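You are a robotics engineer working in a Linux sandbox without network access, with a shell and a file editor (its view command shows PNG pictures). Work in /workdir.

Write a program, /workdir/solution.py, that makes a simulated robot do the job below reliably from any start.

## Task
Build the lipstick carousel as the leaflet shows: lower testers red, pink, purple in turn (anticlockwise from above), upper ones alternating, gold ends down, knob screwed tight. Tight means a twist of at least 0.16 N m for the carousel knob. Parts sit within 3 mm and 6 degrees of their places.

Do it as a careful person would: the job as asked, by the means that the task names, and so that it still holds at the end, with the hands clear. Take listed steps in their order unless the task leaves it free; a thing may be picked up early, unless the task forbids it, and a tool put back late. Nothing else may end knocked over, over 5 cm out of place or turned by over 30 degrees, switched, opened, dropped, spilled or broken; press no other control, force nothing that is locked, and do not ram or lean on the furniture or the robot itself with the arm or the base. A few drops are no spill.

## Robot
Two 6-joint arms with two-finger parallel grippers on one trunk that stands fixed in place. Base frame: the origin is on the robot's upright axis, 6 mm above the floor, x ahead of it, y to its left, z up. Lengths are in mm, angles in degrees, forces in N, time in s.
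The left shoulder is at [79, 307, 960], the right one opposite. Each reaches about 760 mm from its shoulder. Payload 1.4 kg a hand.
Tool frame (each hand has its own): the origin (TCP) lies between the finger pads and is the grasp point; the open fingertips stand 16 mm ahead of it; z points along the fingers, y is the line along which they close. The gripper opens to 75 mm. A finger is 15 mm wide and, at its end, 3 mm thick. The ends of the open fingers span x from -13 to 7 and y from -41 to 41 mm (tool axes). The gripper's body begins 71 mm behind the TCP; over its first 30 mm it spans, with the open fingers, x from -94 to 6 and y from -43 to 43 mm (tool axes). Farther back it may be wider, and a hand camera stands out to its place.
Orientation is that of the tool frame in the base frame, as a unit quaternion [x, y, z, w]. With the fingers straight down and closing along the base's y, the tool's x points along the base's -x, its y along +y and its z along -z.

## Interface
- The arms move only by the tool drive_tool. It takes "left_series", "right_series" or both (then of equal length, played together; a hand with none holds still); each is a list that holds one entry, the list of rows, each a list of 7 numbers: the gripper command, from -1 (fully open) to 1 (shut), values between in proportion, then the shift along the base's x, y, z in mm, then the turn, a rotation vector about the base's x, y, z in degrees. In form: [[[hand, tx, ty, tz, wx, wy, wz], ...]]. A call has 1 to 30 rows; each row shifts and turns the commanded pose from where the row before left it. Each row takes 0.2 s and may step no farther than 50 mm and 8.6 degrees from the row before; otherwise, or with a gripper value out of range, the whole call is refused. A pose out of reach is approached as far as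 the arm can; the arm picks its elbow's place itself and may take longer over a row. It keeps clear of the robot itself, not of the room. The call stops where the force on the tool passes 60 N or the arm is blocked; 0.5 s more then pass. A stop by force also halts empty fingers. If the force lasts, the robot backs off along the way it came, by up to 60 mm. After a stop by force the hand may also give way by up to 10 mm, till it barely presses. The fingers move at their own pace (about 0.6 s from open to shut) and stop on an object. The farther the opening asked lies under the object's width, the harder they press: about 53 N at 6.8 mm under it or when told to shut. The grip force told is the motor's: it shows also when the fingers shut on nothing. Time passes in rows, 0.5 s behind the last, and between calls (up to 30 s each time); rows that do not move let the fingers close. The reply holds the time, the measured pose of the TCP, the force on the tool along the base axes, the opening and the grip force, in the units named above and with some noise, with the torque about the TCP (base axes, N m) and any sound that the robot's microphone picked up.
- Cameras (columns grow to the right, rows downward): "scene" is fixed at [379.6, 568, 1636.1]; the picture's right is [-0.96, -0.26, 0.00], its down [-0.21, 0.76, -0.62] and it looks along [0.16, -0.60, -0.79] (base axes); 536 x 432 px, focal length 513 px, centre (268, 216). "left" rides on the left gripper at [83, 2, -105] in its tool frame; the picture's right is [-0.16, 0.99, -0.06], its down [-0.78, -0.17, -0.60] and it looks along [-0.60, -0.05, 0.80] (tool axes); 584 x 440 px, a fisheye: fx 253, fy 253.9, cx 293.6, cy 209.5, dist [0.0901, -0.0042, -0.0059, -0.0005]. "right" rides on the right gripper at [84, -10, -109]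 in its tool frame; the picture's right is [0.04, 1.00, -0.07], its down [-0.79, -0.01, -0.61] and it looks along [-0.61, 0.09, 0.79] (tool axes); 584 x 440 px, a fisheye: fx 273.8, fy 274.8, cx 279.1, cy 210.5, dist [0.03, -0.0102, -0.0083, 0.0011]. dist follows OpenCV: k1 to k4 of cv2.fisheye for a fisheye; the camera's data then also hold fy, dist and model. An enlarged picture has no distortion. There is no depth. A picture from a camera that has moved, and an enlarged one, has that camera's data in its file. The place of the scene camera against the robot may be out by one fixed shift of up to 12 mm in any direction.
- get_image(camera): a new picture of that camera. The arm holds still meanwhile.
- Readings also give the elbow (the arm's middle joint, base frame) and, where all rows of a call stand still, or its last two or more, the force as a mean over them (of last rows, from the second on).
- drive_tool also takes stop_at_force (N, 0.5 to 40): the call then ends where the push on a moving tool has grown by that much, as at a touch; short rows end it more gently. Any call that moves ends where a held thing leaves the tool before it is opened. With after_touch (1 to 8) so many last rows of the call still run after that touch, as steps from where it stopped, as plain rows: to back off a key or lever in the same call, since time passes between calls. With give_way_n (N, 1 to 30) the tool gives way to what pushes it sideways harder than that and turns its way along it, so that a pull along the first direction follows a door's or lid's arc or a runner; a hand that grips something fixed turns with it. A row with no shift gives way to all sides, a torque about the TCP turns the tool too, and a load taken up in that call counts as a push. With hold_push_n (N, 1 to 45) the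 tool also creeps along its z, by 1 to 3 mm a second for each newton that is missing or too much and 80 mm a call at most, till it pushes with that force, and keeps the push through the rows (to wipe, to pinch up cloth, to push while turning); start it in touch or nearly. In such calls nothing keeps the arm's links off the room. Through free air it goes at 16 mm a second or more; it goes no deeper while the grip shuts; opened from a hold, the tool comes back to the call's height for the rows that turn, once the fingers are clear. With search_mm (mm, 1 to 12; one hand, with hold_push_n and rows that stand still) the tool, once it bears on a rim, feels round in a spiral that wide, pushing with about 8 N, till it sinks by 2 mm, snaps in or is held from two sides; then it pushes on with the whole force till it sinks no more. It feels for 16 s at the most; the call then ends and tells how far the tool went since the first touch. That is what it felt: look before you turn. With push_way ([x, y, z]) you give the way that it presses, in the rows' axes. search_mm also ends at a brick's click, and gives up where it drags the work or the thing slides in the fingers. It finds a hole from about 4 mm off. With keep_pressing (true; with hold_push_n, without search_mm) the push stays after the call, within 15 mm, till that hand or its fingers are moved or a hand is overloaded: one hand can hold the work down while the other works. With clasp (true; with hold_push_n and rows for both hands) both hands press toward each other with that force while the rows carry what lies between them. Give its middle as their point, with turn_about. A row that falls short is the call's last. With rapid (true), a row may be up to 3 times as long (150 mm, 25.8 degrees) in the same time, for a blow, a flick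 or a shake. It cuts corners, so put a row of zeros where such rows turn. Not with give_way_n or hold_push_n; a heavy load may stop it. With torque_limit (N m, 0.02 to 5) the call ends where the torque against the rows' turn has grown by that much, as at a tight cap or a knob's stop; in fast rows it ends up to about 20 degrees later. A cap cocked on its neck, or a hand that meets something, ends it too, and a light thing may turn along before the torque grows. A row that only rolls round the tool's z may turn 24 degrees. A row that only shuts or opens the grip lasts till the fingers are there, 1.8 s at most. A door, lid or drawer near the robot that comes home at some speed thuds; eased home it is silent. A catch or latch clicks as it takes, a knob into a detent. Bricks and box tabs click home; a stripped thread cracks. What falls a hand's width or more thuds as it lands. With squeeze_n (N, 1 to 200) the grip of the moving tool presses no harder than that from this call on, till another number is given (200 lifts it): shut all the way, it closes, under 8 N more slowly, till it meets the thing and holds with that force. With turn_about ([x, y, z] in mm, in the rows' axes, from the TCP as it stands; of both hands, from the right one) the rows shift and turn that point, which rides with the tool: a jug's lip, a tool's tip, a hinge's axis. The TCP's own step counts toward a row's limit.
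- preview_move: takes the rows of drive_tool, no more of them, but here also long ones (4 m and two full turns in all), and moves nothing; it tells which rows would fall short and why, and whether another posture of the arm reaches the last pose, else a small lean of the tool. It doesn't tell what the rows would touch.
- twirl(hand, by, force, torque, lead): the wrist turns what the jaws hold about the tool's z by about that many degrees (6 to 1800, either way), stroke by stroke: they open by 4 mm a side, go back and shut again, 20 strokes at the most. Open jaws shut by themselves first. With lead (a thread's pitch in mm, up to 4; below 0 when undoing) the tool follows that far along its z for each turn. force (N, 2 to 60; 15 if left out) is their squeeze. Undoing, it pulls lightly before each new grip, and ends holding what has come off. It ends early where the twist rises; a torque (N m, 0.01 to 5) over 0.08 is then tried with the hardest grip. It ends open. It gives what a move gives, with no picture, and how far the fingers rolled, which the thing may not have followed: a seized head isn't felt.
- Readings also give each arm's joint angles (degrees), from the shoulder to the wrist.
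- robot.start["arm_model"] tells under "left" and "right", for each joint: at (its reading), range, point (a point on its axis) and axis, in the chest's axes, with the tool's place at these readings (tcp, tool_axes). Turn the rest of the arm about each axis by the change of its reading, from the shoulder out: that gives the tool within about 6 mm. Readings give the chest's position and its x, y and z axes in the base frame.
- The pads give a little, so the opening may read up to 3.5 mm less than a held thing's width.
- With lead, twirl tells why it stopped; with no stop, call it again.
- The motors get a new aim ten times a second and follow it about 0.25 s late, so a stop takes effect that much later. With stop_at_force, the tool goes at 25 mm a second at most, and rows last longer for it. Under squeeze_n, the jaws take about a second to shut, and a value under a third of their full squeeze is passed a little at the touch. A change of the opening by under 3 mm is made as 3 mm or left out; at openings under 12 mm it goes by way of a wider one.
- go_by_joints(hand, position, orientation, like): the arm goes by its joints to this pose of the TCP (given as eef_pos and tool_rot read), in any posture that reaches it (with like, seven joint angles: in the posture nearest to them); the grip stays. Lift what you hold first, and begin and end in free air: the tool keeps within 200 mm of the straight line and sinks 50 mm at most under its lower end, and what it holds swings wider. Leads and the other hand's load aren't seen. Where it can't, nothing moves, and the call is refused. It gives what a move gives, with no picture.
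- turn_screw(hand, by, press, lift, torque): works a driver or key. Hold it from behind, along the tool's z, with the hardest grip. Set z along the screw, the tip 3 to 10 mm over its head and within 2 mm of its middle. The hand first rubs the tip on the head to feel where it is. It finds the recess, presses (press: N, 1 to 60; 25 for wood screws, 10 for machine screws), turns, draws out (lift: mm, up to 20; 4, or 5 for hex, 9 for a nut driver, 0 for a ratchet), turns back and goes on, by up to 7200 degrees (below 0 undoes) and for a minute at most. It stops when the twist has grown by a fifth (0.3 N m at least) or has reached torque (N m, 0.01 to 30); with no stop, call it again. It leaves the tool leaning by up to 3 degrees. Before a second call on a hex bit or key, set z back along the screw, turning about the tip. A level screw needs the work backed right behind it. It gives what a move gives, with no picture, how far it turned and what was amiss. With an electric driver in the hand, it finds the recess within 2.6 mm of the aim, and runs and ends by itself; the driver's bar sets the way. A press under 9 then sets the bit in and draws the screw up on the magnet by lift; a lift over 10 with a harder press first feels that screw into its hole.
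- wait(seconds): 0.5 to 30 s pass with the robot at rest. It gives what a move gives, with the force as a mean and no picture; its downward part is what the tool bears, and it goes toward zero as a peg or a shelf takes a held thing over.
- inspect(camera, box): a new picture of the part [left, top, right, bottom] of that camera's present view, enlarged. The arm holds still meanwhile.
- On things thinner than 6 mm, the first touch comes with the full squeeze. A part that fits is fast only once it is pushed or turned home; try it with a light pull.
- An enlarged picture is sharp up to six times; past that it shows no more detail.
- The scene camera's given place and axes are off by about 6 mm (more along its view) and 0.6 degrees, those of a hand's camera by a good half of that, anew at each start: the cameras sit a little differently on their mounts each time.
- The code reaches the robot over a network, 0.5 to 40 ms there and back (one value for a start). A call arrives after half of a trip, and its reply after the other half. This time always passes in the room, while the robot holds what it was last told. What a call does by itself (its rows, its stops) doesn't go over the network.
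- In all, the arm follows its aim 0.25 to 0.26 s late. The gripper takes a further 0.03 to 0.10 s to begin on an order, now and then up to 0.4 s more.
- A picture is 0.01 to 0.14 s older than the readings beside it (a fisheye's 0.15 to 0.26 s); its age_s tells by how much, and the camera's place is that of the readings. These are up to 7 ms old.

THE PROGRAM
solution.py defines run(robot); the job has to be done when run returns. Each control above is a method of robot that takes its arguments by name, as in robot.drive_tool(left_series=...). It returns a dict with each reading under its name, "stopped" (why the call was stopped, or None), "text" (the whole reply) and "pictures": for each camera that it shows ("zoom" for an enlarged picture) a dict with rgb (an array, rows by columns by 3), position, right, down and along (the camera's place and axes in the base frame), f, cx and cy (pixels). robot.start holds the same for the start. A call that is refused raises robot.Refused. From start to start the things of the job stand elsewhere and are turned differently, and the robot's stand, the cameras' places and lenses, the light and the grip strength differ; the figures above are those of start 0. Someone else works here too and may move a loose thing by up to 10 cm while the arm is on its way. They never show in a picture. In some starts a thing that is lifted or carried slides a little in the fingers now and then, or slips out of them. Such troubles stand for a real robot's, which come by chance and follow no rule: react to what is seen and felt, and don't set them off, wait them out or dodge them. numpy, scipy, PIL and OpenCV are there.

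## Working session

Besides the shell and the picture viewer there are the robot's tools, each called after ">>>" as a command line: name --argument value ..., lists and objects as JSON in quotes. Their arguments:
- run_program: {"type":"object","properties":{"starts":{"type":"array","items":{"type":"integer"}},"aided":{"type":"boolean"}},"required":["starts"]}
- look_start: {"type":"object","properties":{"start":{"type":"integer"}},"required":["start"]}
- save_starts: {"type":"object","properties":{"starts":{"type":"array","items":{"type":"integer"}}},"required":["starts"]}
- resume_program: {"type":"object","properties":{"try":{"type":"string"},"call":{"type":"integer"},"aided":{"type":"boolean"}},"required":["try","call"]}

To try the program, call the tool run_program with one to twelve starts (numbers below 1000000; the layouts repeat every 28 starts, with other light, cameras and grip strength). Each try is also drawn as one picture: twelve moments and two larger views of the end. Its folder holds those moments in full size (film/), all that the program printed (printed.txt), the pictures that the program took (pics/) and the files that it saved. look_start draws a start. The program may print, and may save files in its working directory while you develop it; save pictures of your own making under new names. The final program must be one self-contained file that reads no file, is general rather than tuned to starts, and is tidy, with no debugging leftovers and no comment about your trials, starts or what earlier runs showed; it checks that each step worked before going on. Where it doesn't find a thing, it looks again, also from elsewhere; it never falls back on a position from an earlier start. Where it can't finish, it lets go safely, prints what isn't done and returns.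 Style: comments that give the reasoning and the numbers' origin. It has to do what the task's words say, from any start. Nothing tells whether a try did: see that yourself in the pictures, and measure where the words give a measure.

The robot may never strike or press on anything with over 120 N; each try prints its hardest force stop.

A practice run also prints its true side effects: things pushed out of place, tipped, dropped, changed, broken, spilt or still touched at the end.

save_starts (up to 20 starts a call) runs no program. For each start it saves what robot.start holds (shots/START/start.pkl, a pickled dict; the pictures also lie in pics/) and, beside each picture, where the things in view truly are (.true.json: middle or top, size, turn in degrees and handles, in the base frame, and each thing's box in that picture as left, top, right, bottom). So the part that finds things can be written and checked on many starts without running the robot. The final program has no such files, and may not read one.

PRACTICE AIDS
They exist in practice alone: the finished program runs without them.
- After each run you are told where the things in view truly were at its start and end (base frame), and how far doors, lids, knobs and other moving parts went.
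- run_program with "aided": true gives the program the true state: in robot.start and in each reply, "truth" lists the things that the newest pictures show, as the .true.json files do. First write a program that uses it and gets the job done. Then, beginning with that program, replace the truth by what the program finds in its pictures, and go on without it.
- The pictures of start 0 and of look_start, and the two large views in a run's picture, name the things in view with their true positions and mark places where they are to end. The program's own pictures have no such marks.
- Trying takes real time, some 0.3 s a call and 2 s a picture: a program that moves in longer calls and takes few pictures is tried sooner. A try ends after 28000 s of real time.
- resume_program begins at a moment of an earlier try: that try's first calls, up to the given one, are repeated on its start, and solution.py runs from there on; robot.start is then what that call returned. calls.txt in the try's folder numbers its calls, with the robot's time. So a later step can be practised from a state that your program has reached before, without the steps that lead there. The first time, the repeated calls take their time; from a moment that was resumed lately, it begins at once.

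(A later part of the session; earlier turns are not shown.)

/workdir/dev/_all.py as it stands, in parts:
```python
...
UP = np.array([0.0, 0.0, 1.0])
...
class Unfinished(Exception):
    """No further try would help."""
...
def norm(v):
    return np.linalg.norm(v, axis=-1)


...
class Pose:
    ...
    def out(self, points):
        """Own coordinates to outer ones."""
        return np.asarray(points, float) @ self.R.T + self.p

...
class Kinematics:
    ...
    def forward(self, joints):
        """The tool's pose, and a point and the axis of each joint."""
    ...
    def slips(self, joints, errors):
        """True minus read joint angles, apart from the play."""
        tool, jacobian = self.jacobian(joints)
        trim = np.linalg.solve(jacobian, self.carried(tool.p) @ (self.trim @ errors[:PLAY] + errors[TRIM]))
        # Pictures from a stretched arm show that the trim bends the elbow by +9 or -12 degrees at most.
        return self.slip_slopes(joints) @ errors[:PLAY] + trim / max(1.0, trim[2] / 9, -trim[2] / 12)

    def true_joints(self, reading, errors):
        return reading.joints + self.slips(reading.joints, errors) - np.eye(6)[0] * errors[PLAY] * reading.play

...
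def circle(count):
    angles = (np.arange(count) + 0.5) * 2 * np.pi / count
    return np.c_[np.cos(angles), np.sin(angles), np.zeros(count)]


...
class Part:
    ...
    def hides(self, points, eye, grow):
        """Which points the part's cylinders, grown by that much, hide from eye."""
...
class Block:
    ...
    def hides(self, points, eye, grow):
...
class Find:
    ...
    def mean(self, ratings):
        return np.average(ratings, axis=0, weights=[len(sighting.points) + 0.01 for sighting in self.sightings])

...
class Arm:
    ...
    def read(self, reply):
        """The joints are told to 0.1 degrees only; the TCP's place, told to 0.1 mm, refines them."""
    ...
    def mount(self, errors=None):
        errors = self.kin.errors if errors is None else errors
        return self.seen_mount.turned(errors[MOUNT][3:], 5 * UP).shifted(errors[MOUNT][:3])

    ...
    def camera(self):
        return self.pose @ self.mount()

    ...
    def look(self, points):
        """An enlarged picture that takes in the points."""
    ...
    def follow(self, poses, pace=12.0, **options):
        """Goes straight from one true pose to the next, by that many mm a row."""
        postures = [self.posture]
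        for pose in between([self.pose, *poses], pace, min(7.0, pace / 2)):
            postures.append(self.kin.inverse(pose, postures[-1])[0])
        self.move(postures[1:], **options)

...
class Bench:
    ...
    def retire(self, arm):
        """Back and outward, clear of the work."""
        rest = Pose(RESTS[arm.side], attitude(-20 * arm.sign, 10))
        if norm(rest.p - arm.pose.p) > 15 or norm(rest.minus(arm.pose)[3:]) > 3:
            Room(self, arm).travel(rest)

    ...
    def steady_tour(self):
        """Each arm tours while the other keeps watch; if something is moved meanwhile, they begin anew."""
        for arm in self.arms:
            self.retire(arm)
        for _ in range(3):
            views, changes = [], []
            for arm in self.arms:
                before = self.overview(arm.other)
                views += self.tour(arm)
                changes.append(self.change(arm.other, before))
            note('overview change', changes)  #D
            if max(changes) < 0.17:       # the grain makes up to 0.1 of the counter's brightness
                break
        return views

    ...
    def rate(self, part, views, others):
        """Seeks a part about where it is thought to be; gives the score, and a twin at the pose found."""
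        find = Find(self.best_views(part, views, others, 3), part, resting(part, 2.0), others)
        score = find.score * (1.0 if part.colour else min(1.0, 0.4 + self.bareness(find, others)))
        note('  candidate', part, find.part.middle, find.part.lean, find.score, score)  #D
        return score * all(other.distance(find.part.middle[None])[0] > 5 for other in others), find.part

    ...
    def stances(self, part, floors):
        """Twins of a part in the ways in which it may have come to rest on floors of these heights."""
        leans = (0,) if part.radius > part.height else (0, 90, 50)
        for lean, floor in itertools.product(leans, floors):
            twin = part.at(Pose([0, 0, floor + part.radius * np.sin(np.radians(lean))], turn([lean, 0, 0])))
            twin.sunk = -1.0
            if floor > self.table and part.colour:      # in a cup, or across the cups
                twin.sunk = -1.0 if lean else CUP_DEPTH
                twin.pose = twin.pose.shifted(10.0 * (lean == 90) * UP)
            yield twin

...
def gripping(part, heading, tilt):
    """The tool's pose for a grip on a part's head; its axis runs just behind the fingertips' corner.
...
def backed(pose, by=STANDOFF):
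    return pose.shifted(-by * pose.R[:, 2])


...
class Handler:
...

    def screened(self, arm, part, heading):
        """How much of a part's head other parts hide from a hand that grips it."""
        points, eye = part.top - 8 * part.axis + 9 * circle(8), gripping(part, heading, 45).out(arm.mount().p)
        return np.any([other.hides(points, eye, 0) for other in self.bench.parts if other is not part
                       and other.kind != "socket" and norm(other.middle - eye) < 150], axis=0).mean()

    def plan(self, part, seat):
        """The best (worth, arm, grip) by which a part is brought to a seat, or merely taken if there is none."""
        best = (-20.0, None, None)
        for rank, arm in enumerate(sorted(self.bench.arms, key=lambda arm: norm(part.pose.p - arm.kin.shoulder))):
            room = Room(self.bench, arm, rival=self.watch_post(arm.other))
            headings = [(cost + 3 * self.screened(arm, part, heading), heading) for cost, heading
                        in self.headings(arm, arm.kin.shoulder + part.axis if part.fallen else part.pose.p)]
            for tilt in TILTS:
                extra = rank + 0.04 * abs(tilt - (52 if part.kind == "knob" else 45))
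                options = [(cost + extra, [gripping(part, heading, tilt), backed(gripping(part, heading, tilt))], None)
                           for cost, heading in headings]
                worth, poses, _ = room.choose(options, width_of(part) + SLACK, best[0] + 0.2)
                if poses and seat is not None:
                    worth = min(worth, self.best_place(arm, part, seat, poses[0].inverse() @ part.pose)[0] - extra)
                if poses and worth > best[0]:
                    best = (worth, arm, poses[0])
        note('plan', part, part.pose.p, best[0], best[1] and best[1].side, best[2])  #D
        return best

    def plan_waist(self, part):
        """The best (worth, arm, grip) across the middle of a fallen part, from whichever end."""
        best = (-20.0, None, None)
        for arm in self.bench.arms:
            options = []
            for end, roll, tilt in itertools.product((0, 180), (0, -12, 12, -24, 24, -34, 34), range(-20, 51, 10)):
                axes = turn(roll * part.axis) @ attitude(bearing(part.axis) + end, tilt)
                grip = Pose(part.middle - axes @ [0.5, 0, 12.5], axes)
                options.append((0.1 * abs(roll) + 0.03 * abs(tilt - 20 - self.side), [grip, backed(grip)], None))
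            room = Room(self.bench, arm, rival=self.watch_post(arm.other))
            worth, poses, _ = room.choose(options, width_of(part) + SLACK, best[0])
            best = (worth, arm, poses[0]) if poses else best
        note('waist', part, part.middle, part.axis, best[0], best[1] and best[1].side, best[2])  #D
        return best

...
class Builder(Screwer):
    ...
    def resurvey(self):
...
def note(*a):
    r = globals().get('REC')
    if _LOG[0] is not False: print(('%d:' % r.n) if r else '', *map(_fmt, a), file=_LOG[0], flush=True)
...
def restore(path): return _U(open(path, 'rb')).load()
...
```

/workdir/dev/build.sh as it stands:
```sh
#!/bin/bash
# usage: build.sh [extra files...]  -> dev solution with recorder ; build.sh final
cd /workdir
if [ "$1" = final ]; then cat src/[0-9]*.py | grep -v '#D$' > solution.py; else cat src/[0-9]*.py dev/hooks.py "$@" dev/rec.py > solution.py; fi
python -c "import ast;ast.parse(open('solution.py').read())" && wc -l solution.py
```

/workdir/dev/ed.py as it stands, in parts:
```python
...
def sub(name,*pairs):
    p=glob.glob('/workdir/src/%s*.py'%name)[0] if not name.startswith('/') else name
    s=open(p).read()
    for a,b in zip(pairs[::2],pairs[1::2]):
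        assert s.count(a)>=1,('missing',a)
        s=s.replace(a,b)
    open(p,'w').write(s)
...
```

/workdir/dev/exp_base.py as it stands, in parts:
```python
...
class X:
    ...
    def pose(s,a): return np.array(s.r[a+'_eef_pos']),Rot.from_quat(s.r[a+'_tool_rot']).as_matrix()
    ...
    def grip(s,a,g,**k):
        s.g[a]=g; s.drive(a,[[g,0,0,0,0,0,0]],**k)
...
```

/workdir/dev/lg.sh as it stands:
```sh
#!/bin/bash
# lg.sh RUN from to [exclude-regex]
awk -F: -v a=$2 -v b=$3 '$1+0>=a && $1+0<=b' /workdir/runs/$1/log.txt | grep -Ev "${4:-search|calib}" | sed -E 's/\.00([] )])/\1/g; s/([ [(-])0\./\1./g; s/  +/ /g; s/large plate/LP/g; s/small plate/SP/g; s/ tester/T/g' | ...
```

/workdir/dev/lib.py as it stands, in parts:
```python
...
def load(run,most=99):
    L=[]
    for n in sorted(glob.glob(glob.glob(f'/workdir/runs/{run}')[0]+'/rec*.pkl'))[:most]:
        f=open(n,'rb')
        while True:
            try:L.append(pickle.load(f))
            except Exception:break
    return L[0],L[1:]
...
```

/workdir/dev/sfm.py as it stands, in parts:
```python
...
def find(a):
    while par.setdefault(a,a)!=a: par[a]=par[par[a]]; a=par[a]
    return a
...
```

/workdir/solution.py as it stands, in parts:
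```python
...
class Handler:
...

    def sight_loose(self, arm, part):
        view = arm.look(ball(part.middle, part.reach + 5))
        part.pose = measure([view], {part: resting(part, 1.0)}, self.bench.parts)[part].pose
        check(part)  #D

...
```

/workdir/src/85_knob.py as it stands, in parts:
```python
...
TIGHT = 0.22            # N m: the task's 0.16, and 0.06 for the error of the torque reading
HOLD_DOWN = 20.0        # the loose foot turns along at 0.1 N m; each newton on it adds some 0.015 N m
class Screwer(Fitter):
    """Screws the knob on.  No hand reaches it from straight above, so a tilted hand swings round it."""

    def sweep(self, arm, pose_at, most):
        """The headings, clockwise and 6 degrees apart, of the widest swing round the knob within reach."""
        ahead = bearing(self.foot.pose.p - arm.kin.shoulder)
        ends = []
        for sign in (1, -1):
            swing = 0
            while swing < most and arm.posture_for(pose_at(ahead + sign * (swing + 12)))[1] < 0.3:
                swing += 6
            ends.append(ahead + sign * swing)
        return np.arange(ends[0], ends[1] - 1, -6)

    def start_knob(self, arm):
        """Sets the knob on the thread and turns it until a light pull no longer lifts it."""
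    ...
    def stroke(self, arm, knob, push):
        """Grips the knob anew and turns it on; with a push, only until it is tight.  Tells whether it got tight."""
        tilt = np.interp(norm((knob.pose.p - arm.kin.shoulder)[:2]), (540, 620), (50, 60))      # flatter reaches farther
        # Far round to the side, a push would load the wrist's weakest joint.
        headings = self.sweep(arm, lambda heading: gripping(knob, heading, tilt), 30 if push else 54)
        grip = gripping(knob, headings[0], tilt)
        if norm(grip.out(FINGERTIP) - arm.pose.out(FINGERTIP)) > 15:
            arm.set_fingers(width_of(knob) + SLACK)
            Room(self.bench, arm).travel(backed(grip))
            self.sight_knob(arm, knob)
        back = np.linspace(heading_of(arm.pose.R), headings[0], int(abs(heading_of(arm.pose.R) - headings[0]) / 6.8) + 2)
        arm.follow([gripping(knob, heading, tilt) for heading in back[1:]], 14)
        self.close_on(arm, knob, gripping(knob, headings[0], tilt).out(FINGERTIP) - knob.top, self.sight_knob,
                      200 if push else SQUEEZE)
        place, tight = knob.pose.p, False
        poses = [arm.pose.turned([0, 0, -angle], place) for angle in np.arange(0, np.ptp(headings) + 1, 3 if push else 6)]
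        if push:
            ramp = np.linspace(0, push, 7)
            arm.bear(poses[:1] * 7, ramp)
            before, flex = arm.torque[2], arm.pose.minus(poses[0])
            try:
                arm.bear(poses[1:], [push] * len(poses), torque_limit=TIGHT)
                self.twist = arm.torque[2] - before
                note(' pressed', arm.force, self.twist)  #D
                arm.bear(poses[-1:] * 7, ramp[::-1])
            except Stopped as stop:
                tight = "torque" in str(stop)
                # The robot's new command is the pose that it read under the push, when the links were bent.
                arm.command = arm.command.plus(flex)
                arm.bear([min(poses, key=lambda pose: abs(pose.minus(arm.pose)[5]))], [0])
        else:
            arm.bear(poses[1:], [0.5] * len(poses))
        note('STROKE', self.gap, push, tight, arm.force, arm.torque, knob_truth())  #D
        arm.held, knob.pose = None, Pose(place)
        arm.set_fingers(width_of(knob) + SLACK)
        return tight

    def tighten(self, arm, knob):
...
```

```bash
cd /workdir && grep -h "overview change" runs/027*/log.txt | sed -E 's/.*overview change//' | tr '\n' ' ' | cut -c1-2500; echo; for s in 69 75; do echo == $s; grep -E "DROP|again|waist|closer|TROUBLE" runs/027_start$s/log.txt | sed -E 's/\.00([] )])/\1/g; s/([ [(-])0\./\1./g; s/  +/ /g' | cut -c1-190 | tail -28; done
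```

```text
 (0.02 0.03)  (0.09 0.05)  (0.14 0.15)  (0.01 0.03)  (0.02 0.04)  (0.03 0.07)  (0.01 0.06)  (0.03 0.20)  (0.17 0.09)  (0.02 0.03)  (0.17 0.04)  (0.01 0.13)  (0.01 0.13)  (0.02 0.05)  (0.04 0.06)  (0.09 0.03)  (0.02 0.06)  (0.02 0.09)  (0.05 0.14)  (0.05 0.02)  (0.02 0.04)  (0.02 0.05)  (0.02 0.02)  (0.06 0.06)  (0.03 0.02)  (0.04 0.02)  (0.03 0.02)  (0.03 0.04)  (0.04 0.02)  (0.02 0.04)  (0.03 0.04)  (0.03 0.02)  (0.02 0.02)  (0.03 0.02)  (0.03 0.04)  (0.03 0.02)  (0.02 0.09)  (0.02 0.02)  (0.02 0.04)  (0.19 0.08)  (0.01 0.03)  (0.20 0.06)  (0.13 0.04)  (0.14 0.05)  (0.18 0.04)  (0.03 0.03)  (0.02 0.05)  (0.03 0.03)  (0.07 0.08)  (0.10 0.04)  (0.02 0.03)  (0.04 0.03)  (0.05 0.05)  (0.07 0.03)  (0.04 0.11)  (0.04 0.04)  (0.04 0.04)  (0.07 0.03)  (0.04 0.03)  (0.03 0.06)  (0.03 0.03)  (0.02 0.03)  (0.04 0.04)  (0.14 0.03)  (0.02 0.05)  (0.02 0.01)  (0.02 0.03)  (0.07 0.02)  (0.02 0.03)  (0.02 0.04)  (0.01 0.04)  (0.07 0.04)  (0.04 0.05)  (0.14 0.03)  (0.01 0.03)  (0.01 0.15)  (0.01 0.02)  (0.03 0.10)  (0.03 0.02)  (0.03 0.03)  (0.03 0.03)  (0.03 0.05)  (0.03 0.03)  (0.02 0.02)  (0.02 0.04)  (0.02 0.04)  (0.03 0.10)  (0.03 0.02)  (0.03 0.02)  (0.03 0.02)  (0.03 0.02)  (0.03 0.02)  (0.03 0.02) 

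== 69
57: DROP ring 64.16
57: TROUBLE the held thing left the tool
105: again ring ([659.19 291.86 746.81] [0 -0 1] None)
136: TROUBLE the large plate is not seen where it should be
182: again large plate ([634.43 118.65 760.29] [-0 -0 1] None)
191: TROUBLE the left arm stopped: stopped in row 4 (left hand): the held thing left the tool; the commanded pose is now the measured one
239: again large plate ([616.90 126.43 760.30] [-0 -0 1] None)
387: DROP red tester 34.92
387: TROUBLE the held thing left the tool
435: again red tester ([470.68 -321.50 776.76] [.01 -0 1] None)
529: DROP pink tester 18.22
529: TROUBLE the held thing left the tool
577: again pink tester ([557.95 -339.69 752.94] [.98 -.18 -.06] None)
581: waist pink tester [557.95 -339.69 752.94] [.98 -.18 -.06] 5.28 right <[ 554.2 -339. 764.9] h-10.3 t20.0>
584: TROUBLE the pink tester is not seen where it should be
635: waist pink tester [558.22 -339.80 752.78] [.98 -.18 -.06] 5.58 right <[ 556.6 -339.5 765.2] h-10.3 t10.0>
640: TROUBLE the pink tester is not seen where it should be
775: waist pink tester [557.65 -339.95 753.35] [.98 -.18 -.07] 6 right <[ 553.9 -339.3 765.3] h-10.2 t20.0>
778: TROUBLE the pink tester is not seen where it should be
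871: waist pink tester [558.53 -339.73 752.38] [.98 -.18 -.06] 5.28 right <[ 554.8 -339.1 764.3] h-10.2 t20.0>
874: TROUBLE the pink tester is not seen where it should be
925: waist pink tester [558.01 -339.48 752.82] [.98 -.18 -.06] 5.58 right <[ 556.4 -339.2 765.2] h-10.2 t10.0>
930: TROUBLE the pink tester is not seen where it should be
981: waist pink tester [558.15 -339.58 752.57] [.98 -.18 -.06] 6 right <[ 554.4 -338.9 764.5] h-10.3 t20.0>
984: TROUBLE the pink tester is not seen where it should be
1035: waist pink tester [558.04 -339.89 752.99] [.98 -.18 -.06] 5.28 right <[ 554.3 -339.2 764.9] h-10.2 t20.0>
1038: TROUBLE the pink tester is not seen where it should be
== 75
59: DROP ring 38.74
59: TROUBLE the held thing left the tool
107: again ring ([569.85 356.02 747.24] [0 0 1] None)
144: DROP large plate 41.09
144: TROUBLE the held thing left the tool
192: again large plate ([596 207.03 759.77] [-0 -0 1] None)
299: DROP pink tester 57.61
299: TROUBLE the held thing left the tool
347: again pink tester ([473.30 -165.43 755.53] [-.32 .95 -0] None)
509: TROUBLE the ring is not seen where it should be
556: again ring ([703.42 128.61 746.97] [0 -0 1] None)
630: DROP brown tester 18.37
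630: TROUBLE the held thing left the tool
678: again brown tester ([481.36 -254.87 779.01] [0 -0 1] None)
727: DROP orange tester 26.62
727: TROUBLE the held thing left the tool
775: again orange tester ([506.75 -328.16 776.66] [0 0 1] None)
886: DROP drum 41.10
886: TROUBLE the held thing left the tool
934: again drum ([700.36 -44.25 764.20] [.42 -.86 .28] None)
939: TROUBLE the drum is not seen where it should be
993: TROUBLE the drum is not seen where it should be
1047: TROUBLE the drum is not seen where it should be
1101: TROUBLE the drum is not seen where it should be
1155: TROUBLE the drum is not seen where it should be
1209: TROUBLE the drum is not seen where it should be
1263: TROUBLE the drum is not seen where it should be
```

```bash
cd /workdir && cat dev/hooks.py dev/rec.py dev/lib.py dev/m.py; ls runs/027_start69 | head -20; ls runs/027_start69/film
```

```text
# ---------------- development hooks (not in the final program) ----------------
_LOG = [None]
def _fmt(a):
    if isinstance(a, (float, np.floating)): return '%.2f' % a
    if isinstance(a, Pose): return '<%s h%.1f t%.1f>' % (np.round(a.p, 1), heading_of(a.R), tilt_of(a.R))
    if isinstance(a, (tuple, list)): return '(' + ' '.join(map(_fmt, a)) + ')'
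    if isinstance(a, np.ndarray): return '[' + ' '.join('%.2f' % v for v in a.ravel()) + ']'
    return str(a)
def note(*a):
    r = globals().get('REC')
    if _LOG[0] is not False: print(('%d:' % r.n) if r else '', *map(_fmt, a), file=_LOG[0], flush=True)
def draw(view,sightings,text='',k=1,gamma=0.75):
    im=cv2.resize((255*(view.rgb[:,:,::-1]/255)**gamma).astype(np.uint8),None,fx=k,fy=k,interpolation=cv2.INTER_CUBIC)
    for s in sightings:
        if not len(s.points) or s.view is not view: continue
        px=view.project(s.places());ok=(s.strength>0)&(np.abs(s.misses())<1.8*s.tolerance)
        for p,o in zip(px,ok): cv2.circle(im,tuple(int(v) for v in np.clip(((p+.5)*k-.5)*16,-1e6,1e6)),18,(0,255,0) if o else (255,80,0),-1,cv2.LINE_AA,4)
    im=np.ascontiguousarray(im[::-1,::-1])
    cv2.putText(im,text,(3,20),0,0.7,(0,0,0),4);cv2.putText(im,text,(3,20),0,0.7,(0,255,255),2)
    return im
def show(tag, views, sightings):
    r = globals().get('REC')
    if r:
        for i, v in enumerate(views):
            cv2.imwrite('d_%04d_%d_%s.jpg' % (r.n, i, tag.replace(' ', '_')), draw(v, sightings, '%d %s' % (r.n, tag)))
_KN={'carousel foot':'foot','thrust ring':'ring','large carousel plate':'large plate','small carousel plate':'small plate','spacer tube':'spacer','sign drum':'drum','carousel knob':'knob'}
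def check(*parts):
    r = globals().get('REC')
    for p in parts:
        c = [t for t in (getattr(r, 'truth', None) or []) if _KN.get(t['name'], t['name'].replace('lipstick ', '')) == str(p)]
        if c:
            t = min(c, key=lambda t: norm(p.middle - t['centre']))
            note('     TRUTH', p, t['centre'], 'tilt', t['tilt'], 'yaw', t['yaw'], 'est-true', p.middle - t['centre'], 'lean', p.lean)
import pickle as _pkl
class _P(_pkl.Pickler):
    def persistent_id(s, o):
        if isinstance(o, type) and globals().get(o.__name__) is o and o.__module__ == __name__: return 'c:' + o.__name__
        if o is globals().get('REC', 0.5): return 'robot'
        if isinstance(o, Shape): return 's:' + [k for k, v in SHAPES.items() if v is o][0]
class _U(_pkl.Unpickler):
    def persistent_load(s, k): return globals().get('REC') if k == 'robot' else SHAPES[k[2:]] if k[0] == 's' else globals()[k[2:]]
def checkpoint(b):
    r = globals().get('REC')
    if r:
        with open('ck_%d.pkl' % r.n, 'wb') as f: _P(f).dump(b)
        note('CHECKPOINT', r.last['clock'])
def restore(path): return _U(open(path, 'rb')).load()
def knob_truth():
    d = {t['name']: t for t in getattr(globals().get('REC'), 'last', {}).get('truth', [])}
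    f, n = d.get('carousel foot'), d.get('carousel knob')
    return (f['centre'], f['yaw'], f['tilt'], 'rel', (n['yaw'] - f['yaw']) % 360) if f and n else ''


# ---------------- development recorder (not in the final program) ----------------
import pickle as _pk, time as _tm, traceback as _tb
np.set_printoptions(precision=2, suppress=True, linewidth=170)
class _Rec:
    def __init__(s, robot):
        s._r = robot; s.start = robot.start; s.Refused = robot.Refused; s.n = 0
        s.f = open('rec.pkl', 'wb'); _pk.dump(dict(robot.start), s.f); s.last = robot.start
    def __getattr__(s, name):
        fn = getattr(s._r, name)
        def call(**k):
            r = fn(**k); s.n += 1
            if name not in ('inspect','get_image'): s.last = r
            else: s.truth = r.get('truth')
            if 'heard' in r['text']: note('HEARD', r['text'].split('heard')[1][:60].strip(), {k: v for k, v in r.items() if 'hear' in k or 'sound' in k})
            _pk.dump((name, k, dict(r)), s.f); s.f.flush()
            if s.f.tell() > 35e6: s.f = open('rec_%04d.pkl' % s.n, 'wb')
            return r
        return call
_run = run
def run(robot):
    global REC
    _LOG[0] = open('log.txt', 'w'); REC = _Rec(robot); t = _tm.time(); c = _tm.process_time()
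    try: _run(REC)
    except Exception: note(_tb.format_exc()); print(_tb.format_exc().strip().split('\n')[-1])
    import resource; print('real %.0f cpu %.0f MB %d' % (_tm.time() - t, _tm.process_time() - c, resource.getrusage(0).ru_maxrss / 1000))
import os
os.environ['OPENBLAS_NUM_THREADS']='1'
import glob,os,sys
_src=''.join(open(f).read() for f in sorted(glob.glob('/workdir/src/[0-9]*.py'))+['/workdir/dev/hooks.py'])
if open('/workdir/dev/_all.py').read()!=_src:
    _t='/workdir/dev/_all%d'%os.getpid();open(_t,'w').write(_src);os.replace(_t,'/workdir/dev/_all.py')
from _all import *
import _all as S
import pickle,json,time
np.set_printoptions(precision=2,suppress=True,linewidth=160)
def truth(s):
    T={}
    for c in('scene','left','right'):
        for t in json.load(open(f'/workdir/shots/{s}/pics/000_{c}.true.json'))['things']:
            T[(t['name'],tuple(t['centre']))]=t
    return list(T.values())
def mont(ims,n,path='/workdir/dev/a.png',sz=None):
    H=max(i.shape[0] for i in ims);W=max(i.shape[1] for i in ims);o=[]
    for i in ims:
        c=np.zeros((H,W,3),np.uint8);c[:i.shape[0],:i.shape[1]]=i
        if sz: c=cv2.resize(c,(sz,sz*H//W),interpolation=cv2.INTER_AREA)
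        o.append(c)
    while len(o)%n:o.append(np.zeros_like(o[0]))
    cv2.imwrite(path,np.vstack([np.hstack(o[i:i+n]) for i in range(0,len(o),n)]))
def rd_of(l,play=0):
    a=l['cam'];r=l['r'];return Reading(Pose(r[a+'_eef_pos'],Rotation.from_quat(r[a+'_tool_rot']).as_matrix()),np.array(r[a+'_joint angles'])[JOINTS],play,r[a+'_opening'])
def cam_of(p): return Pose(p['position'],turn(turn_of(np.c_[p['right'],p['down'],p['along']])))
def load(run,most=99):
    L=[]
    for n in sorted(glob.glob(glob.glob(f'/workdir/runs/{run}')[0]+'/rec*.pkl'))[:most]:
        f=open(n,'rb')
        while True:
            try:L.append(pickle.load(f))
            except Exception:break
    return L[0],L[1:]
def survey_views(run,n=None):
    "rebuild the views of a recorded run"
    st,L=load(run,1 if n==18 else 99)
    class R: start=st
    rb=R();B=Bench(rb);V=[]
    for name,k,r in L:
        if name=='inspect':
            if k['camera']=='scene': continue
            rb.inspect=lambda **k:r;a=getattr(B,k['camera']);V.append(a.look(a.camera.out([[0,0,1]])))
            if len(V)==n:break
        elif name!='get_image':
            for a in B.arms:a.read(r)
    return st,B,V
KN={'carousel foot':'foot','thrust ring':'ring','large carousel plate':'large plate','small carousel plate':'small plate','spacer tube':'spacer','sign drum':'drum','carousel knob':'knob'}
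def tname(t): return KN.get(t['name'],t['name'].replace('lipstick ',''))
def compare(B,T,quiet=False):
    P=[];Q=[];miss=[]
    for t in T:
        c=[p for p in B.parts if str(p)==tname(t) and norm(p.middle-t['centre'])<32]
        if c:P.append(c[0].middle);Q.append(t['centre'])
        else: miss.append((tname(t),t['centre']))
    P=np.array(P);Q=np.array(Q);p=P-P.mean(0);q=Q-Q.mean(0);R=Rotation.align_vectors(p,q)[0];q=R.apply(q);k=(p*q).sum()/(q*q).sum()
    return f"shift {P.mean(0)-Q.mean(0)} turn {R.as_rotvec(degrees=True)} stretch {k:.4f} res {(p-k*q).std(0)} MISS {miss}"
def measures(run):
    "recorded measure() calls, rebuilt with the present classes"
    T,out=pickle.load(open('/tmp/m_%s.pkl'%run,'rb'))
    for e in out:
        parts=[]
        for d in e['parts']:
            p=Part(d['kind'],Pose(*d['pose']),d['scale'],d['colour']);p.sunk=d['sunk'];parts.append(p)
        views=[]
        for d in e['views']:
            v=View(d['pic'],Pose(*d['pose']),d['gains'],[HandAt(HandShape(Pose(*m)),Pose(*p),o) for m,p,o in d['hands']]);v.spread=d['spread'];views.append(v)
        B={}
        for i,(p,steps) in e['beliefs'].items():
            b=Belief(Pose(*p),1,1);b.steps=steps;B[parts[i]]=b
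        yield e,views,B,parts
# m.py cols size file...   montage
import sys,glob,cv2,numpy as np
n,sz=int(sys.argv[1]),int(sys.argv[2]);o=[]
for g in sys.argv[3:]:
    for f in sorted(glob.glob('/workdir/runs/'+g)):
        i=cv2.imread(f);k=sz/max(i.shape[:2]);i=cv2.resize(i,None,fx=k,fy=k,interpolation=cv2.INTER_AREA);o.append(i)
H=max(i.shape[0] for i in o);W=max(i.shape[1] for i in o)
o=[cv2.copyMakeBorder(i,0,H-i.shape[0],0,W-i.shape[1],0) for i in o]
while len(o)%n:o.append(0*o[0])
cv2.imwrite('/workdir/dev/a.png',np.vstack([np.hstack(o[i:i+n]) for i in range(0,len(o),n)]))
calls.txt
ck_133.pkl
ck_136.pkl
ck_191.pkl
ck_262.pkl
ck_293.pkl
ck_328.pkl
ck_366.pkl
ck_387.pkl
ck_44.pkl
ck_466.pkl
ck_508.pkl
ck_529.pkl
ck_57.pkl
ck_584.pkl
ck_640.pkl
ck_778.pkl
ck_874.pkl
ck_930.pkl
ck_984.pkl
00_0s.png
01_39s.png
02_108s.png
03_173s.png
04_245s.png
05_349s.png
06_493s.png
07_678s.png
08_879s.png
09_1087s.png
10_1273s.png
11_1486s.png
```

```bash
cd /workdir && ls runs/027_start69/d_058* runs/027_start69/d_064* runs/027_start75/d_093* ; grep -E "DROP|again|waist|closer|TROUBLE" runs/027_start78/log.txt | sed -E 's/\.00([] )])/\1/g; s/([ [(-])0\./\1./g; s/  +/ /g' | cut -c1-190 | tail -18; dev/lg.sh 027_start69 577 584 "search|calib|candidate"; dev/lg.sh 027_start75 934 939 "search|calib|candidate"
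```

```text
runs/027_start69/d_0581_0_large_plate.jpg
runs/027_start69/d_0581_1_large_plate.jpg
runs/027_start69/d_0584_0_lost_pink_tester.jpg
runs/027_start69/d_0640_0_lost_pink_tester.jpg
runs/027_start75/d_0939_0_lost_drum.jpg
57: TROUBLE the held thing left the tool
147: again ring ([633.89 289.09 734.61] [0 -0 1] None)
281: DROP pink tester 28.25
281: TROUBLE the held thing left the tool
371: again pink tester ([453.93 -258.93 766.32] [.01 -0 1] None)
449: DROP purple tester 62.70
449: TROUBLE the held thing left the tool
497: again purple tester ([609.12 -296.49 733.60] [-.10 .99 .04] None)
585: DROP spacer 34.12
585: TROUBLE the held thing left the tool
675: again spacer ([495.61 360.97 741.24] [.83 -.55 .02] None)
696: TROUBLE the fingers could not be brought round the spacer
764: TROUBLE the fingers could not be brought round the spacer
832: TROUBLE the fingers could not be brought round the spacer
900: TROUBLE the fingers could not be brought round the spacer
968: TROUBLE the fingers could not be brought round the spacer
1036: TROUBLE the fingers could not be brought round the spacer
1104: TROUBLE the fingers could not be brought round the spacer
577: overview change (.03 .07)
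577: stack .71 .71 [.47 -.41 .63 -.12 -.22 .05]
577: TRUTH pinkT (551 -341 753) tilt 94 yaw 97 est-true [6.95 1.31 -.06] lean 93.64
577: again pinkT ([557.95 -339.69 752.94] [.98 -.18 -.06] None)
578: move left 14 <[416.3 130.6 977.3] h-64.8 t41.6> miss [-.02 -.28 .31 -.38 -.30 -.06] F [-.10 -.50 .70] op 74.80
579: move right 19 <[ 415.1 -233.2 976.3] h64.7 t41.6> miss [-.01 -.21 -.02 -.24 -.26 -.23] F [.60 -1.20 -.80] op 75.20
581: find LP .84 .85 1 .88
581: find LP .85 .82 .96 .87
581: meas ((LP [-2.15 -1.47 1.54 .06 -.13 -.19])) (.80 .78) [-1.49 -1.73 .78 -.10 -.11 -.15]
581: plate suits [9.36 .31 0 7.74 .31 0]
581: plan pinkT [525.96 -333.88 755.01] -20 None None
581: plan pinkT [525.96 -333.88 755.01] -20 None None
581: waist pinkT [557.95 -339.69 752.94] [.98 -.18 -.06] 5.28 right <[ 554.2 -339. 764.9] h-10.3 t20.0>
583: move right 21 <[ 540. -336.6 808.4] h-10.4 t20.3> miss [-.01 .13 .05 .06 -.15 -.01] F [-.10 -.20 .20] op 32.00
584: find pinkT 0 0 0 .00
584: TROUBLE the pinkT is not seen where it should be
584: CHECKPOINT 824.90
934: overview change (.03 .02)
934: stack .56 .56 [.64 -1.97 .39 .09 -.26 -.95]
934: TRUTH drum (700 -46 763) tilt 0 yaw -72 est-true [.36 1.75 1.20] lean 73.61
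934: again drum ([700.36 -44.25 764.20] [.42 -.86 .28] None)
934: plan drum [691.47 -26.08 758.25] 2.87 right <[700.3 -64.8 776. ] h-41.2 t5.7>
935: move left 13 <[473. 213. 977.7] h-64.8 t41.8> miss [.05 -.16 .14 -.17 -.08 -.21] F [.20 -.20 .40] op 75.00
938: move right 30 <[673.7 -88.1 801.9] h-41.1 t5.7> miss [.03 -.32 .26 .16 .26 .04] F [-1.80 -.20 .50] op 55.60
939: find drum .23 .21 .81 .31
939: TROUBLE the drum is not seen where it should be
939: CHECKPOINT 1267.20
```

```bash
cd /workdir && dev/lg.sh 027_start78 675 697 "search|calib|candidate|find|meas"; python dev/m.py 3 420 '027_start69/d_0584*' '027_start75/d_0939*' '027_start78/d_068[0-4]*'  '027_start78/d_0694*'
```

```text
675: overview change (.03 .03)
675: stack .64 .64 [-1.15 .31 .90 .02 -.20 -.01]
675: TRUTH spacer (496 360 741) tilt 90 yaw -124 est-true [-.39 .97 .24] lean 88.73
675: again spacer ([495.61 360.97 741.24] [.83 -.55 .02] None)
675: plan spacer [476.28 373.73 740.72] 2.34 left <[511.4 345.2 751.7] h-32.8 t-20.6>
676: move right 20 <[ 512.2 -215.3 966.4] h64.7 t42.1> miss [-.01 -.25 .34 .15 -.06 -.34] F [-1 -.50 -1] op 75.20
678: move left 16 <[515. 322.1 792.9] h-32.7 t-20.4> miss [.04 .74 -.76 .19 .24 .06] F [-1.10 .20 1.20] op 35.20
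679: TRUTH spacer (496 360 741) tilt 90 yaw -124 est-true [-2.26 .20 1.54] lean 89.65
680: move left 5 <[509.2 342.1 755.4] h-33.2 t-20.9> miss [-.32 .05 .40 -.75 -.11 -.11] F [1.20 -2.10 4.80] op 34.80
681: TRUTH spacer (496 360 741) tilt 90 yaw -124 est-true [-2.06 1.35 .93] lean 91.07
681: grip miss [-1.47 3.28 -3.91]
682: move left 2 <[509.7 344.2 755.4] h-33.5 t-21.3> miss [-.19 .62 -.08 -.44 .58 0] F [-2.90 -.80 1.70] op 35.20
683: TRUTH spacer (496 360 741) tilt 90 yaw -124 est-true [-2.54 2.68 .80] lean 91.41
683: grip miss [-1.81 2.04 -4.39]
684: move left 2 <[510.3 344.2 755.5] h-34.2 t-21.9> miss [-.29 .37 .42 -.67 .19 0] F [-.90 -2 3.40] op 35.20
685: TRUTH spacer (496 360 741) tilt 90 yaw -124 est-true [-2.20 2.88 .99] lean 91.82
685: grip miss [-2.18 1.90 -4.64]
686: move left 2 <[510.7 343.8 755.4] h-35.0 t-22.4> miss [-.36 .94 -.71 .25 .04 -.01] F [1.50 -3.10 4.60] op 35.20
687: TRUTH spacer (496 360 741) tilt 90 yaw -124 est-true [-1.95 3.10 .50] lean 92.01
687: grip miss [-2.57 2.02 -5.24]
688: move left 3 <[510.9 343.2 755.3] h-36.2 t-23.6> miss [-.49 .22 .69 -.96 -.14 -.10] F [1.40 -3.60 5.30] op 34.80
689: TRUTH spacer (496 360 741) tilt 90 yaw -124 est-true [-1.92 3.23 .89] lean 92.57
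689: grip miss [-3.13 2.42 -5.30]
690: move left 3 <[511.4 342.7 755.3] h-37.6 t-24.9> miss [-.45 .12 1.09 -1.25 .25 .10] F [.20 -3.70 4.50] op 35.20
691: TRUTH spacer (496 360 741) tilt 90 yaw -124 est-true [-2.01 3.28 .84] lean 93.41
691: grip miss [-3.82 2.30 -6.02]
692: move left 3 <[511.6 342.4 755.4] h-39.1 t-26.1> miss [-.51 1.09 -.59 .09 .10 .20] F [.30 -3.50 5.70] op 35.20
693: TRUTH spacer (496 360 741) tilt 90 yaw -124 est-true [-2.15 3.31 1.15] lean 93.87
693: grip miss [-4.31 1.94 -6.32]
694: move left 3 <[511.5 341.4 754.9] h-41.8 t-28.7> miss [-.88 .10 .69 -.90 -.96 -0] F [-2.10 -3.20 8.20] op 34.80
695: TRUTH spacer (496 360 741) tilt 90 yaw -124 est-true [-2.69 3.36 1.03] lean 95.20
695: grip miss [-5.29 1.81 -7.24]
696: move left 4 <[512.4 342.1 754.7] h-44.7 t-31.3> miss [-.61 .32 .80 -.71 -.56 .40] F [-3 -5.60 9.90] op 34.80
696: TROUBLE the fingers could not be brought round the spacer
696: CHECKPOINT 923.50
697: stack .78 .78 [.78 -.02 1.24 .43 -.15 -.26]
```

View /workdir/dev/a.png

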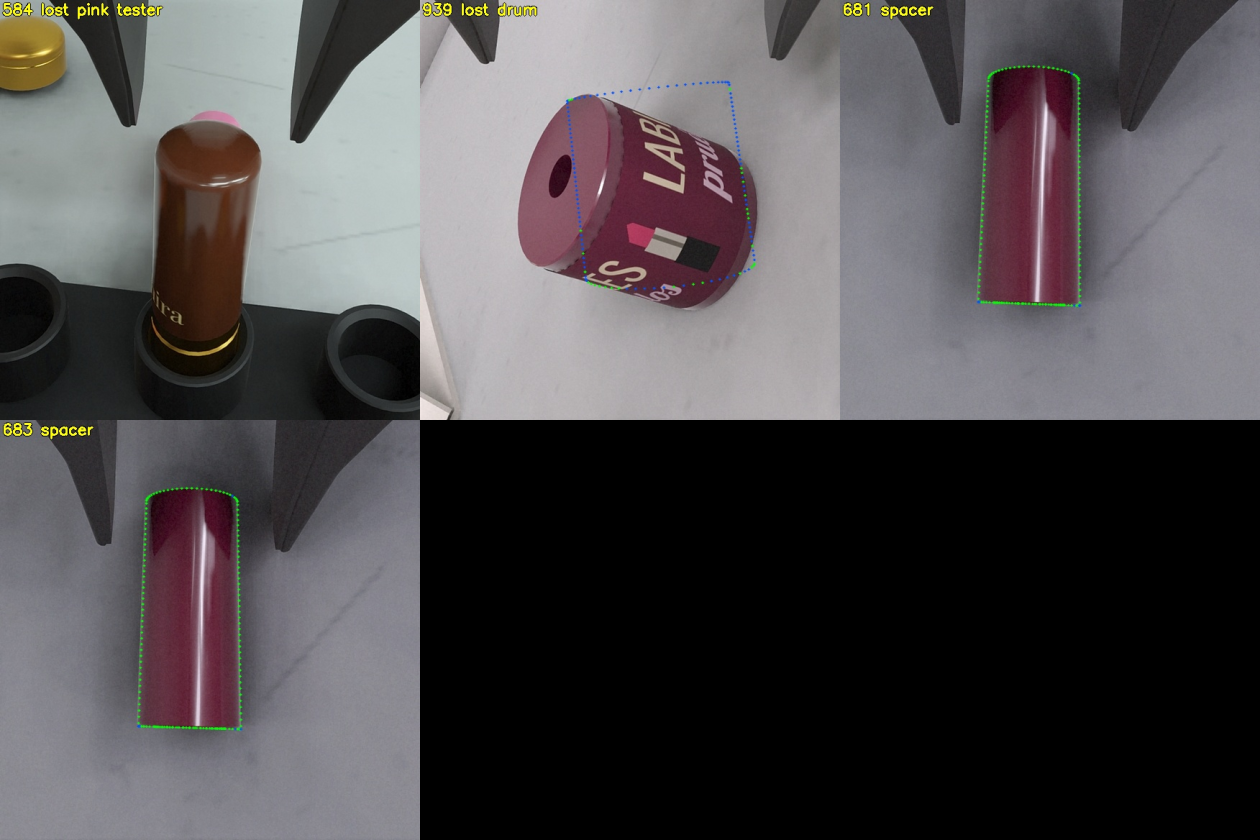

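```bash
cd /workdir && cat > dev/t40.py <<'E'
from lib import *
st,L=load('027_start78')
b=restore('/workdir/runs/027_start78/ck_696.pkl');a=b.bench.left
print(b.bench.table,a.kin.limits.T,a.kin.straight)
for n in (678,680,682,684,688,692,696):
    name,k,r=L[n-1];a.read(r)
    _,points,axes=a.kin.forward(a.kin.true_joints(a.reading,a.kin.errors));m=[1,3,4]
    sl=np.radians(np.cross(axes[m],a.pose.p-points[m])).T
    print(n,a.reading.joints,a.kin.slips(a.reading.joints,a.kin.errors),np.linalg.svd(sl)[1],r['left_eef_pos'])
E
cd dev && python t40.py; cd ..; for s in 82 83; do echo == $s; grep -E "DROP|again|waist|closer|TROUBLE|HEARD|set down|drag" runs/027_start$s/log.txt | sed -E 's/\.00([] )])/\1/g; s/([ [(-])0\./\1./g; s/  +/ /g' | cut -c1-170 | uniq -f1 | tail -14; done
```

```text
731.022947040104 [[-148.  -88.    2.  -88.    2. -118.]
 [ 173.  118.  175.   88.  178.  118.]] 13.774871109270634
678 [  8.8   75.56  35.29  79.72 118.71 -16.8 ] [ 0.18  1.19 -2.3   1.44  0.44  0.14] [8.16 3.81 2.37] [514.0, 321.8, 792.3]
680 [  6.58  75.09  45.22  69.42 119.51 -19.3 ] [ 0.17  0.74 -1.46  1.03  0.42  0.13] [8.34 3.79 2.31] [508.1, 343.5, 754.6]
682 [  6.77  75.21  45.3   69.19 120.41 -19.3 ] [ 0.17  0.75 -1.47  1.04  0.42  0.13] [8.35 3.76 2.28] [508.8, 344.1, 754.6]
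684 [  7.07  75.6   44.88  69.38 121.31 -19.3 ] [ 0.17  0.77 -1.5   1.06  0.41  0.13] [8.36 3.74 2.25] [509.5, 343.9, 754.7]
688 [  7.92  76.19  44.9   69.21 123.8  -19.2 ] [ 0.16  0.79 -1.54  1.09  0.4   0.13] [8.37 3.67 2.17] [510.0, 342.9, 754.5]
692 [  8.87  77.18  44.39  69.51 126.71 -19.5 ] [ 0.15  0.82 -1.62  1.14  0.38  0.14] [8.38 3.58 2.07] [510.6, 342.2, 754.6]
696 [ 10.37  79.5   42.9   70.5  132.01 -19.9 ] [ 0.14  0.91 -1.8   1.25  0.35  0.15] [8.4  3.39 1.88] [511.3, 341.9, 753.9]
== 82
440: drag red tester -20 None
440: TROUBLE the red tester is out of reach
489: waist red tester [503.69 -270.97 743.38] [-.29 -.96 -.01] -20 None None
489: drag red tester -20 None
489: TROUBLE the red tester is out of reach
538: waist red tester [503.69 -270.29 743.64] [-.28 -.96 -0] -20 None None
538: drag red tester -20 None
538: TROUBLE the red tester is out of reach
587: waist red tester [504.02 -270.99 744] [-.29 -.96 -.01] -20 None None
587: drag red tester -20 None
587: TROUBLE the red tester is out of reach
636: waist red tester [503.49 -271.06 743.93] [-.28 -.96 -0] -20 None None
636: drag red tester -20 None
636: TROUBLE the red tester is out of reach
== 83
518: TROUBLE the held thing left the tool
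566: again spacer ([454.26 280.53 732.80] [-.91 .41 -.12] None)
566: waist spacer [454.26 280.53 732.80] [-.91 .41 -.12] 3.34 left <[454.7 280.3 745.3] h-24.3 t-.0>
576: set down spacer <[560. 278. 752.6] h-82.3 t1.2> 5
643: DROP small plate 31.76
643: TROUBLE the held thing left the tool
691: again small plate ([446.33 195.21 747.44] [0 -0 1] None)
734: HEARD : thud, thud {'heard': 'thud, thud'}
734: DROP brown tester 39.31
734: TROUBLE the held thing left the tool
782: again brown tester ([805.27 320.92 759.42] [-.78 .27 .56] None)
791: TROUBLE the brown tester is not seen where it should be
965: again brown tester ([792.46 324.58 767.51] [-.80 .20 .56] None)
973: TROUBLE the brown tester is not seen where it should be
```

```bash
cd /workdir && cat dev/ed.py && cp -r src src_old4 && cat > /tmp/e1.py <<'E'
import sys;sys.path.insert(0,'/workdir/dev')
from ed import *
def rep(name,a,b):
    p=f'/workdir/src/{name}.py';s=open(p).read();assert s.count(a)==1,(name,a,s.count(a));open(p,'w').write(s.replace(a,b))
rep('85_knob','''so a tilted hand swings round it."""

''','''so a tilted hand swings round it."""

    def __init__(self, bench):
        super().__init__(bench)
        self.gap, self.gaps = 9.0, []       # between the knob and the drum: as last seen, and before each stroke

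''')
rep('85_knob','''        """Grips the knob anew and turns it on; with a push, only until it is tight.  Tells whether it got tight."""''',
'''        """Grips the knob anew and turns it on; with a push, only until it is tight.  Gives the twist that it felt."""''')
rep('85_knob','''        place, tight = knob.pose.p, False
''','''        self.gaps.append(self.gap)
        place, twist = knob.pose.p, 0.0
''')
rep('85_knob','''                self.twist = arm.torque[2] - before
                note(' pressed', arm.force, self.twist)  #D
''','''                twist = min(arm.torque[2] - before, 0.9 * TIGHT)
                note(' pressed', arm.force, twist)  #D
''')
rep('85_knob','''                tight = "torque" in str(stop)
''','''                twist = TIGHT if "torque" in str(stop) else 0.0
''')
rep('85_knob',"self.gap, push, tight, arm.force","self.gap, push, twist >= TIGHT, arm.force")
s=open('/workdir/src/85_knob.py').read()
i=s.index('        return tight\n')
s=s[:i]+'''        return twist

    def runs_free(self):
        """The knob meets the post's shoulder 2 mm over the drum; a free stroke takes it down by a third of a mm.

        Of three gaps the middle one counts, as a glint on the knob can spoil one.
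        """
        now, before = np.median(self.gaps[-3:] or self.gap), np.median(self.gaps[-9:-6] or np.inf)
        return 3.5 < now < before - 0.5

    def tighten(self, arm, knob):
        self.bench.retire(arm.other)
        twists, push = [], HOLD_DOWN
        # Over a long stroke the torque reading drifts, so a second one from a new grip has to confirm it.
        while twists[-2:] != [TIGHT, TIGHT]:
            if push > HOLD_DOWN + 12 or len(twists) > 16:
                raise Unfinished("the knob was not felt to be tight")
            if self.runs_free():
                self.stroke(arm, knob, 0.0)
            else:
                twists.append(self.stroke(arm, knob, push))
                push += 4 * (0.14 < twists[-1] < TIGHT)        # the foot has turned along
        arm.follow([backed(arm.pose)])
        if np.median(self.gaps[-3:]) > 4.5:
            raise Unfinished("the knob is tight, but not down")


'''
open('/workdir/src/85_knob.py','w').write(s)

rep('80_build','''    def screened(self, arm, part, heading):
        """How much of a part's head other parts hide from a hand that grips it."""
        points, eye = part.top - 8 * part.axis + 9 * circle(8), gripping(part, heading, 45).out(arm.mount().p)
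        return np.any([other.hides(points, eye, 0) for other in self.bench.parts if other is not part
                       and other.kind != "socket" and norm(other.middle - eye) < 150], axis=0).mean()
''','''    def screened(self, arm, part, grip):
        """How much of a part's head, or of a fallen part, other parts hide from a hand at a grip."""
        points = np.linspace(part.pose.p, part.top, 8) if part.fallen else part.top - 8 * UP + 9 * circle(8)
        eye = grip.out(arm.mount().p)
        return np.any([other.hides(points, eye, 0) for other in self.bench.parts if other is not part
                       and other.kind != "socket" and norm(other.middle - eye) < 150], axis=0).mean()
''')
rep('80_build','''        best = (-20.0, None, None)
        for rank, arm in enumerate(sorted(self.bench.arms, key=lambda arm: norm(part.pose.p - arm.kin.shoulder))):
''','''        best = (-20.0, None, None)
        if part.fallen and self.side > 0:       # for a change, it is taken by its waist and moved
            return best
        for rank, arm in enumerate(sorted(self.bench.arms, key=lambda arm: norm(part.pose.p - arm.kin.shoulder))):
''')
rep('80_build','''            headings = [(cost + 3 * self.screened(arm, part, heading), heading) for cost, heading
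''','''            headings = [(cost + 3 * self.screened(arm, part, gripping(part, heading, 45)), heading) for cost, heading
''')
rep('80_build','''                options.append((0.1 * abs(roll) + 0.03 * abs(tilt - 20 - self.side), [grip, backed(grip)], None))
''','''                cost = 0.1 * abs(roll - self.side / 2) + 0.03 * abs(tilt - 20 - self.side)
                options.append((cost + 6 * self.screened(arm, part, grip), [grip, backed(grip)], None))
''')
rep('60_bench','''        note('  candidate', part, find.part.middle, find.part.lean, find.score, score)  #D
''','''        if find.part.fallen and not part.colour:        # only a tester is long enough to lean on something
            score *= 0.92 * (abs(find.part.lean - 90) < 10)
        note('  candidate', part, find.part.middle, find.part.lean, find.score, score)  #D
''')
E
python /tmp/e1.py; grep -n "side" src/90_main.py
```

```text
import glob
def sub(name,*pairs):
    p=glob.glob('/workdir/src/%s*.py'%name)[0] if not name.startswith('/') else name
    s=open(p).read()
    for a,b in zip(pairs[::2],pairs[1::2]):
        assert s.count(a)>=1,('missing',a)
        s=s.replace(a,b)
    open(p,'w').write(s)
def cut(name,a,b,new):
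    p=glob.glob('/workdir/src/%s*.py'%name)[0];s=open(p).read();i=s.index(a);j=s.index(b,i+1) if b else len(s)
    open(p,'w').write(s[:i]+new+s[j:])
46:        return [ring for ring in rings if not self.side and self.worth_later(ring) <= 0] or rings
199:            self.side = (0, 24, -24)[tries % 3]
222:            print(f"The {arm.side} hand stays where it is, for {trouble}.")
```

```bash
cd /workdir && python - <<'E'
import sys;sys.path.insert(0,'/workdir/dev')
from ed import *
sub('60','leans = (0,) if part.radius > part.height else (0, 90, 50)','leans = (0, 90, 50) if part.colour else (0, 90) if part.height > part.radius else (0,)',
"if max(changes) < 0.17:       # the grain makes up to 0.1 of the counter's brightness","if max(changes) < 0.17:       # of the counter's brightness; the grain makes about 0.05")
E
cat > dev/t41.py <<'E'
from lib import *
run,c0,c1=sys.argv[1],int(sys.argv[2]),int(sys.argv[3])
st,L=load(run)
b=restore(f'/workdir/runs/{run}/ck_{c0}.pkl');B=b.bench
class R: pass
rb=R();V=[]
for a in B.arms:a.robot=rb
for name,k,r in L[c0:c1]:
    if name=='inspect':
        rb.inspect=lambda **k:r;a=getattr(B,k['camera']);V.append(a.look(a.camera.out([[0,0,1]])))
    elif name!='get_image':
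        for a in B.arms:a.read(r)
V=V[-18:]
B.steady_tour=lambda:V
b.resurvey()
print(b.part.middle,b.part.axis)
if b.part.fallen:
    for b.side in (0,24,-24): b.plan_waist(b.part)
E
cd dev; python t41.py 027_start75 886 934 2>&1 | grep -v "candidate [^d]" | tail -20;  python t41.py 027_start69 529 577 2>&1 | tail -4
```

```text
 stack 0.57 0.57 [0.55 0.74 0.48 0.10 -0.19 -0.84]
[ 229.48 -474.73  975.22] [0.65 0.24 0.72]
 waist drum [229.48 -474.73 975.22] [0.65 0.24 0.72] 6.00 right <[ 225.9 -476.   987.1] h19.9 t20.0>
 waist drum [229.48 -474.73 975.22] [0.65 0.24 0.72] 4.68 right <[ 222.3 -477.3  985.1] h19.9 t40.0>
 waist drum [229.48 -474.73 975.22] [0.65 0.24 0.72] 5.88 right <[ 229.5 -472.9  987.6] h11.2 t0.6>
[ 225.03 -474.05  974.07] [0.55 0.21 0.81]
 waist pink tester [225.03 -474.05 974.07] [0.55 0.21 0.81] 6.00 right <[ 221.5 -475.4  986. ] h20.6 t20.0>
 waist pink tester [225.03 -474.05 974.07] [0.55 0.21 0.81] 4.98 right <[ 224.2 -476.3  986.4] h30.4 t10.6>
 waist pink tester [225.03 -474.05 974.07] [0.55 0.21 0.81] 5.88 right <[ 225.1 -472.5  986.5] h10.8 t0.6>
```

```bash
cd /workdir/dev; sed -i 's/^for a in B.arms:a.robot=rb/for a in B.arms:a.robot=rb;a.held=None/' t41.py; python t41.py 027_start75 886 934 2>&1 | grep -v "candidate [^d]" | tail -20;  python t41.py 027_start69 529 577 2>&1 | tail -4
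```

```text
   candidate drum [644.63 458.93 878.89] 0.06 0.23 0.23
   candidate drum [326.57 -98.25 880.15] 0.04 0.14 0.14
   candidate drum [353.90 -521.38 879.73] 0.02 0.18 0.18
   candidate drum [595.08 -244.97 880.59] 0.02 0.13 0.13
   candidate drum [359.98 -482.48 879.59] 0.03 0.12 0.12
   candidate drum [340.74 380.95 879.47] 0.01 0.06 0.06
   candidate drum [700.36 -44.25 764.20] 73.61 0.78 0.00
   candidate drum [587.27 109.37 758.66] 85.95 0.28 0.26
   candidate drum [802.45 431.45 754.91] 91.92 0.39 0.35
   candidate drum [700.19 -43.92 764.38] 73.99 0.77 0.00
   candidate drum [589.51 113.87 764.41] 98.61 0.31 0.29
   candidate drum [802.14 431.45 755.26] 92.34 0.39 0.36
   candidate drum [761.35 427.84 783.56] 105.68 0.41 0.00
   candidate drum [542.48 48.13 789.58] 100.21 0.31 0.00
   candidate drum [701.04 -45.31 775.78] 80.70 0.59 0.55
   candidate drum [563.21 -89.83 879.68] 89.96 0.09 0.08
   candidate drum [318.10 112.78 879.48] 91.53 0.12 0.11
   candidate drum [456.19 -12.32 878.88] 85.76 0.13 0.12
 again drum ([700.82 -44.85 763.03] [-0.00 -0.00 1.00] None)
[700.82 -44.85 763.03] [-0. -0.  1.]
[ 557.95 -339.69  752.94] [ 0.98 -0.18 -0.06]
 waist pink tester [557.95 -339.69 752.94] [0.98 -0.18 -0.06] 1.50 right <[ 556.7 -336.9  765.1] h-9.5 t9.9>
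 waist pink tester [557.95 -339.69 752.94] [0.98 -0.18 -0.06] 1.98 right <[ 555.8 -341.9  765.1] h-11.1 t9.9>
 waist pink tester [557.95 -339.69 752.94] [0.98 -0.18 -0.06] 2.58 right <[ 556.7 -336.9  765.1] h-9.5 t9.9>
```

```bash
cd /workdir && python - <<'E'
import sys;sys.path.insert(0,'/workdir/dev')
from ed import *
sub('80','''    def sight_loose(self, arm, part):
''','''    def sight_loose(self, arm, part):
        if part.fallen and self.screened(arm, part, arm.pose) > 0.7:
            return      # behind the rack: the tour's pictures have to do, and the grip is checked afterward
''')
E
dev/build.sh && grep -c _dropping solution.py
```

```text
2565 solution.py
0
```

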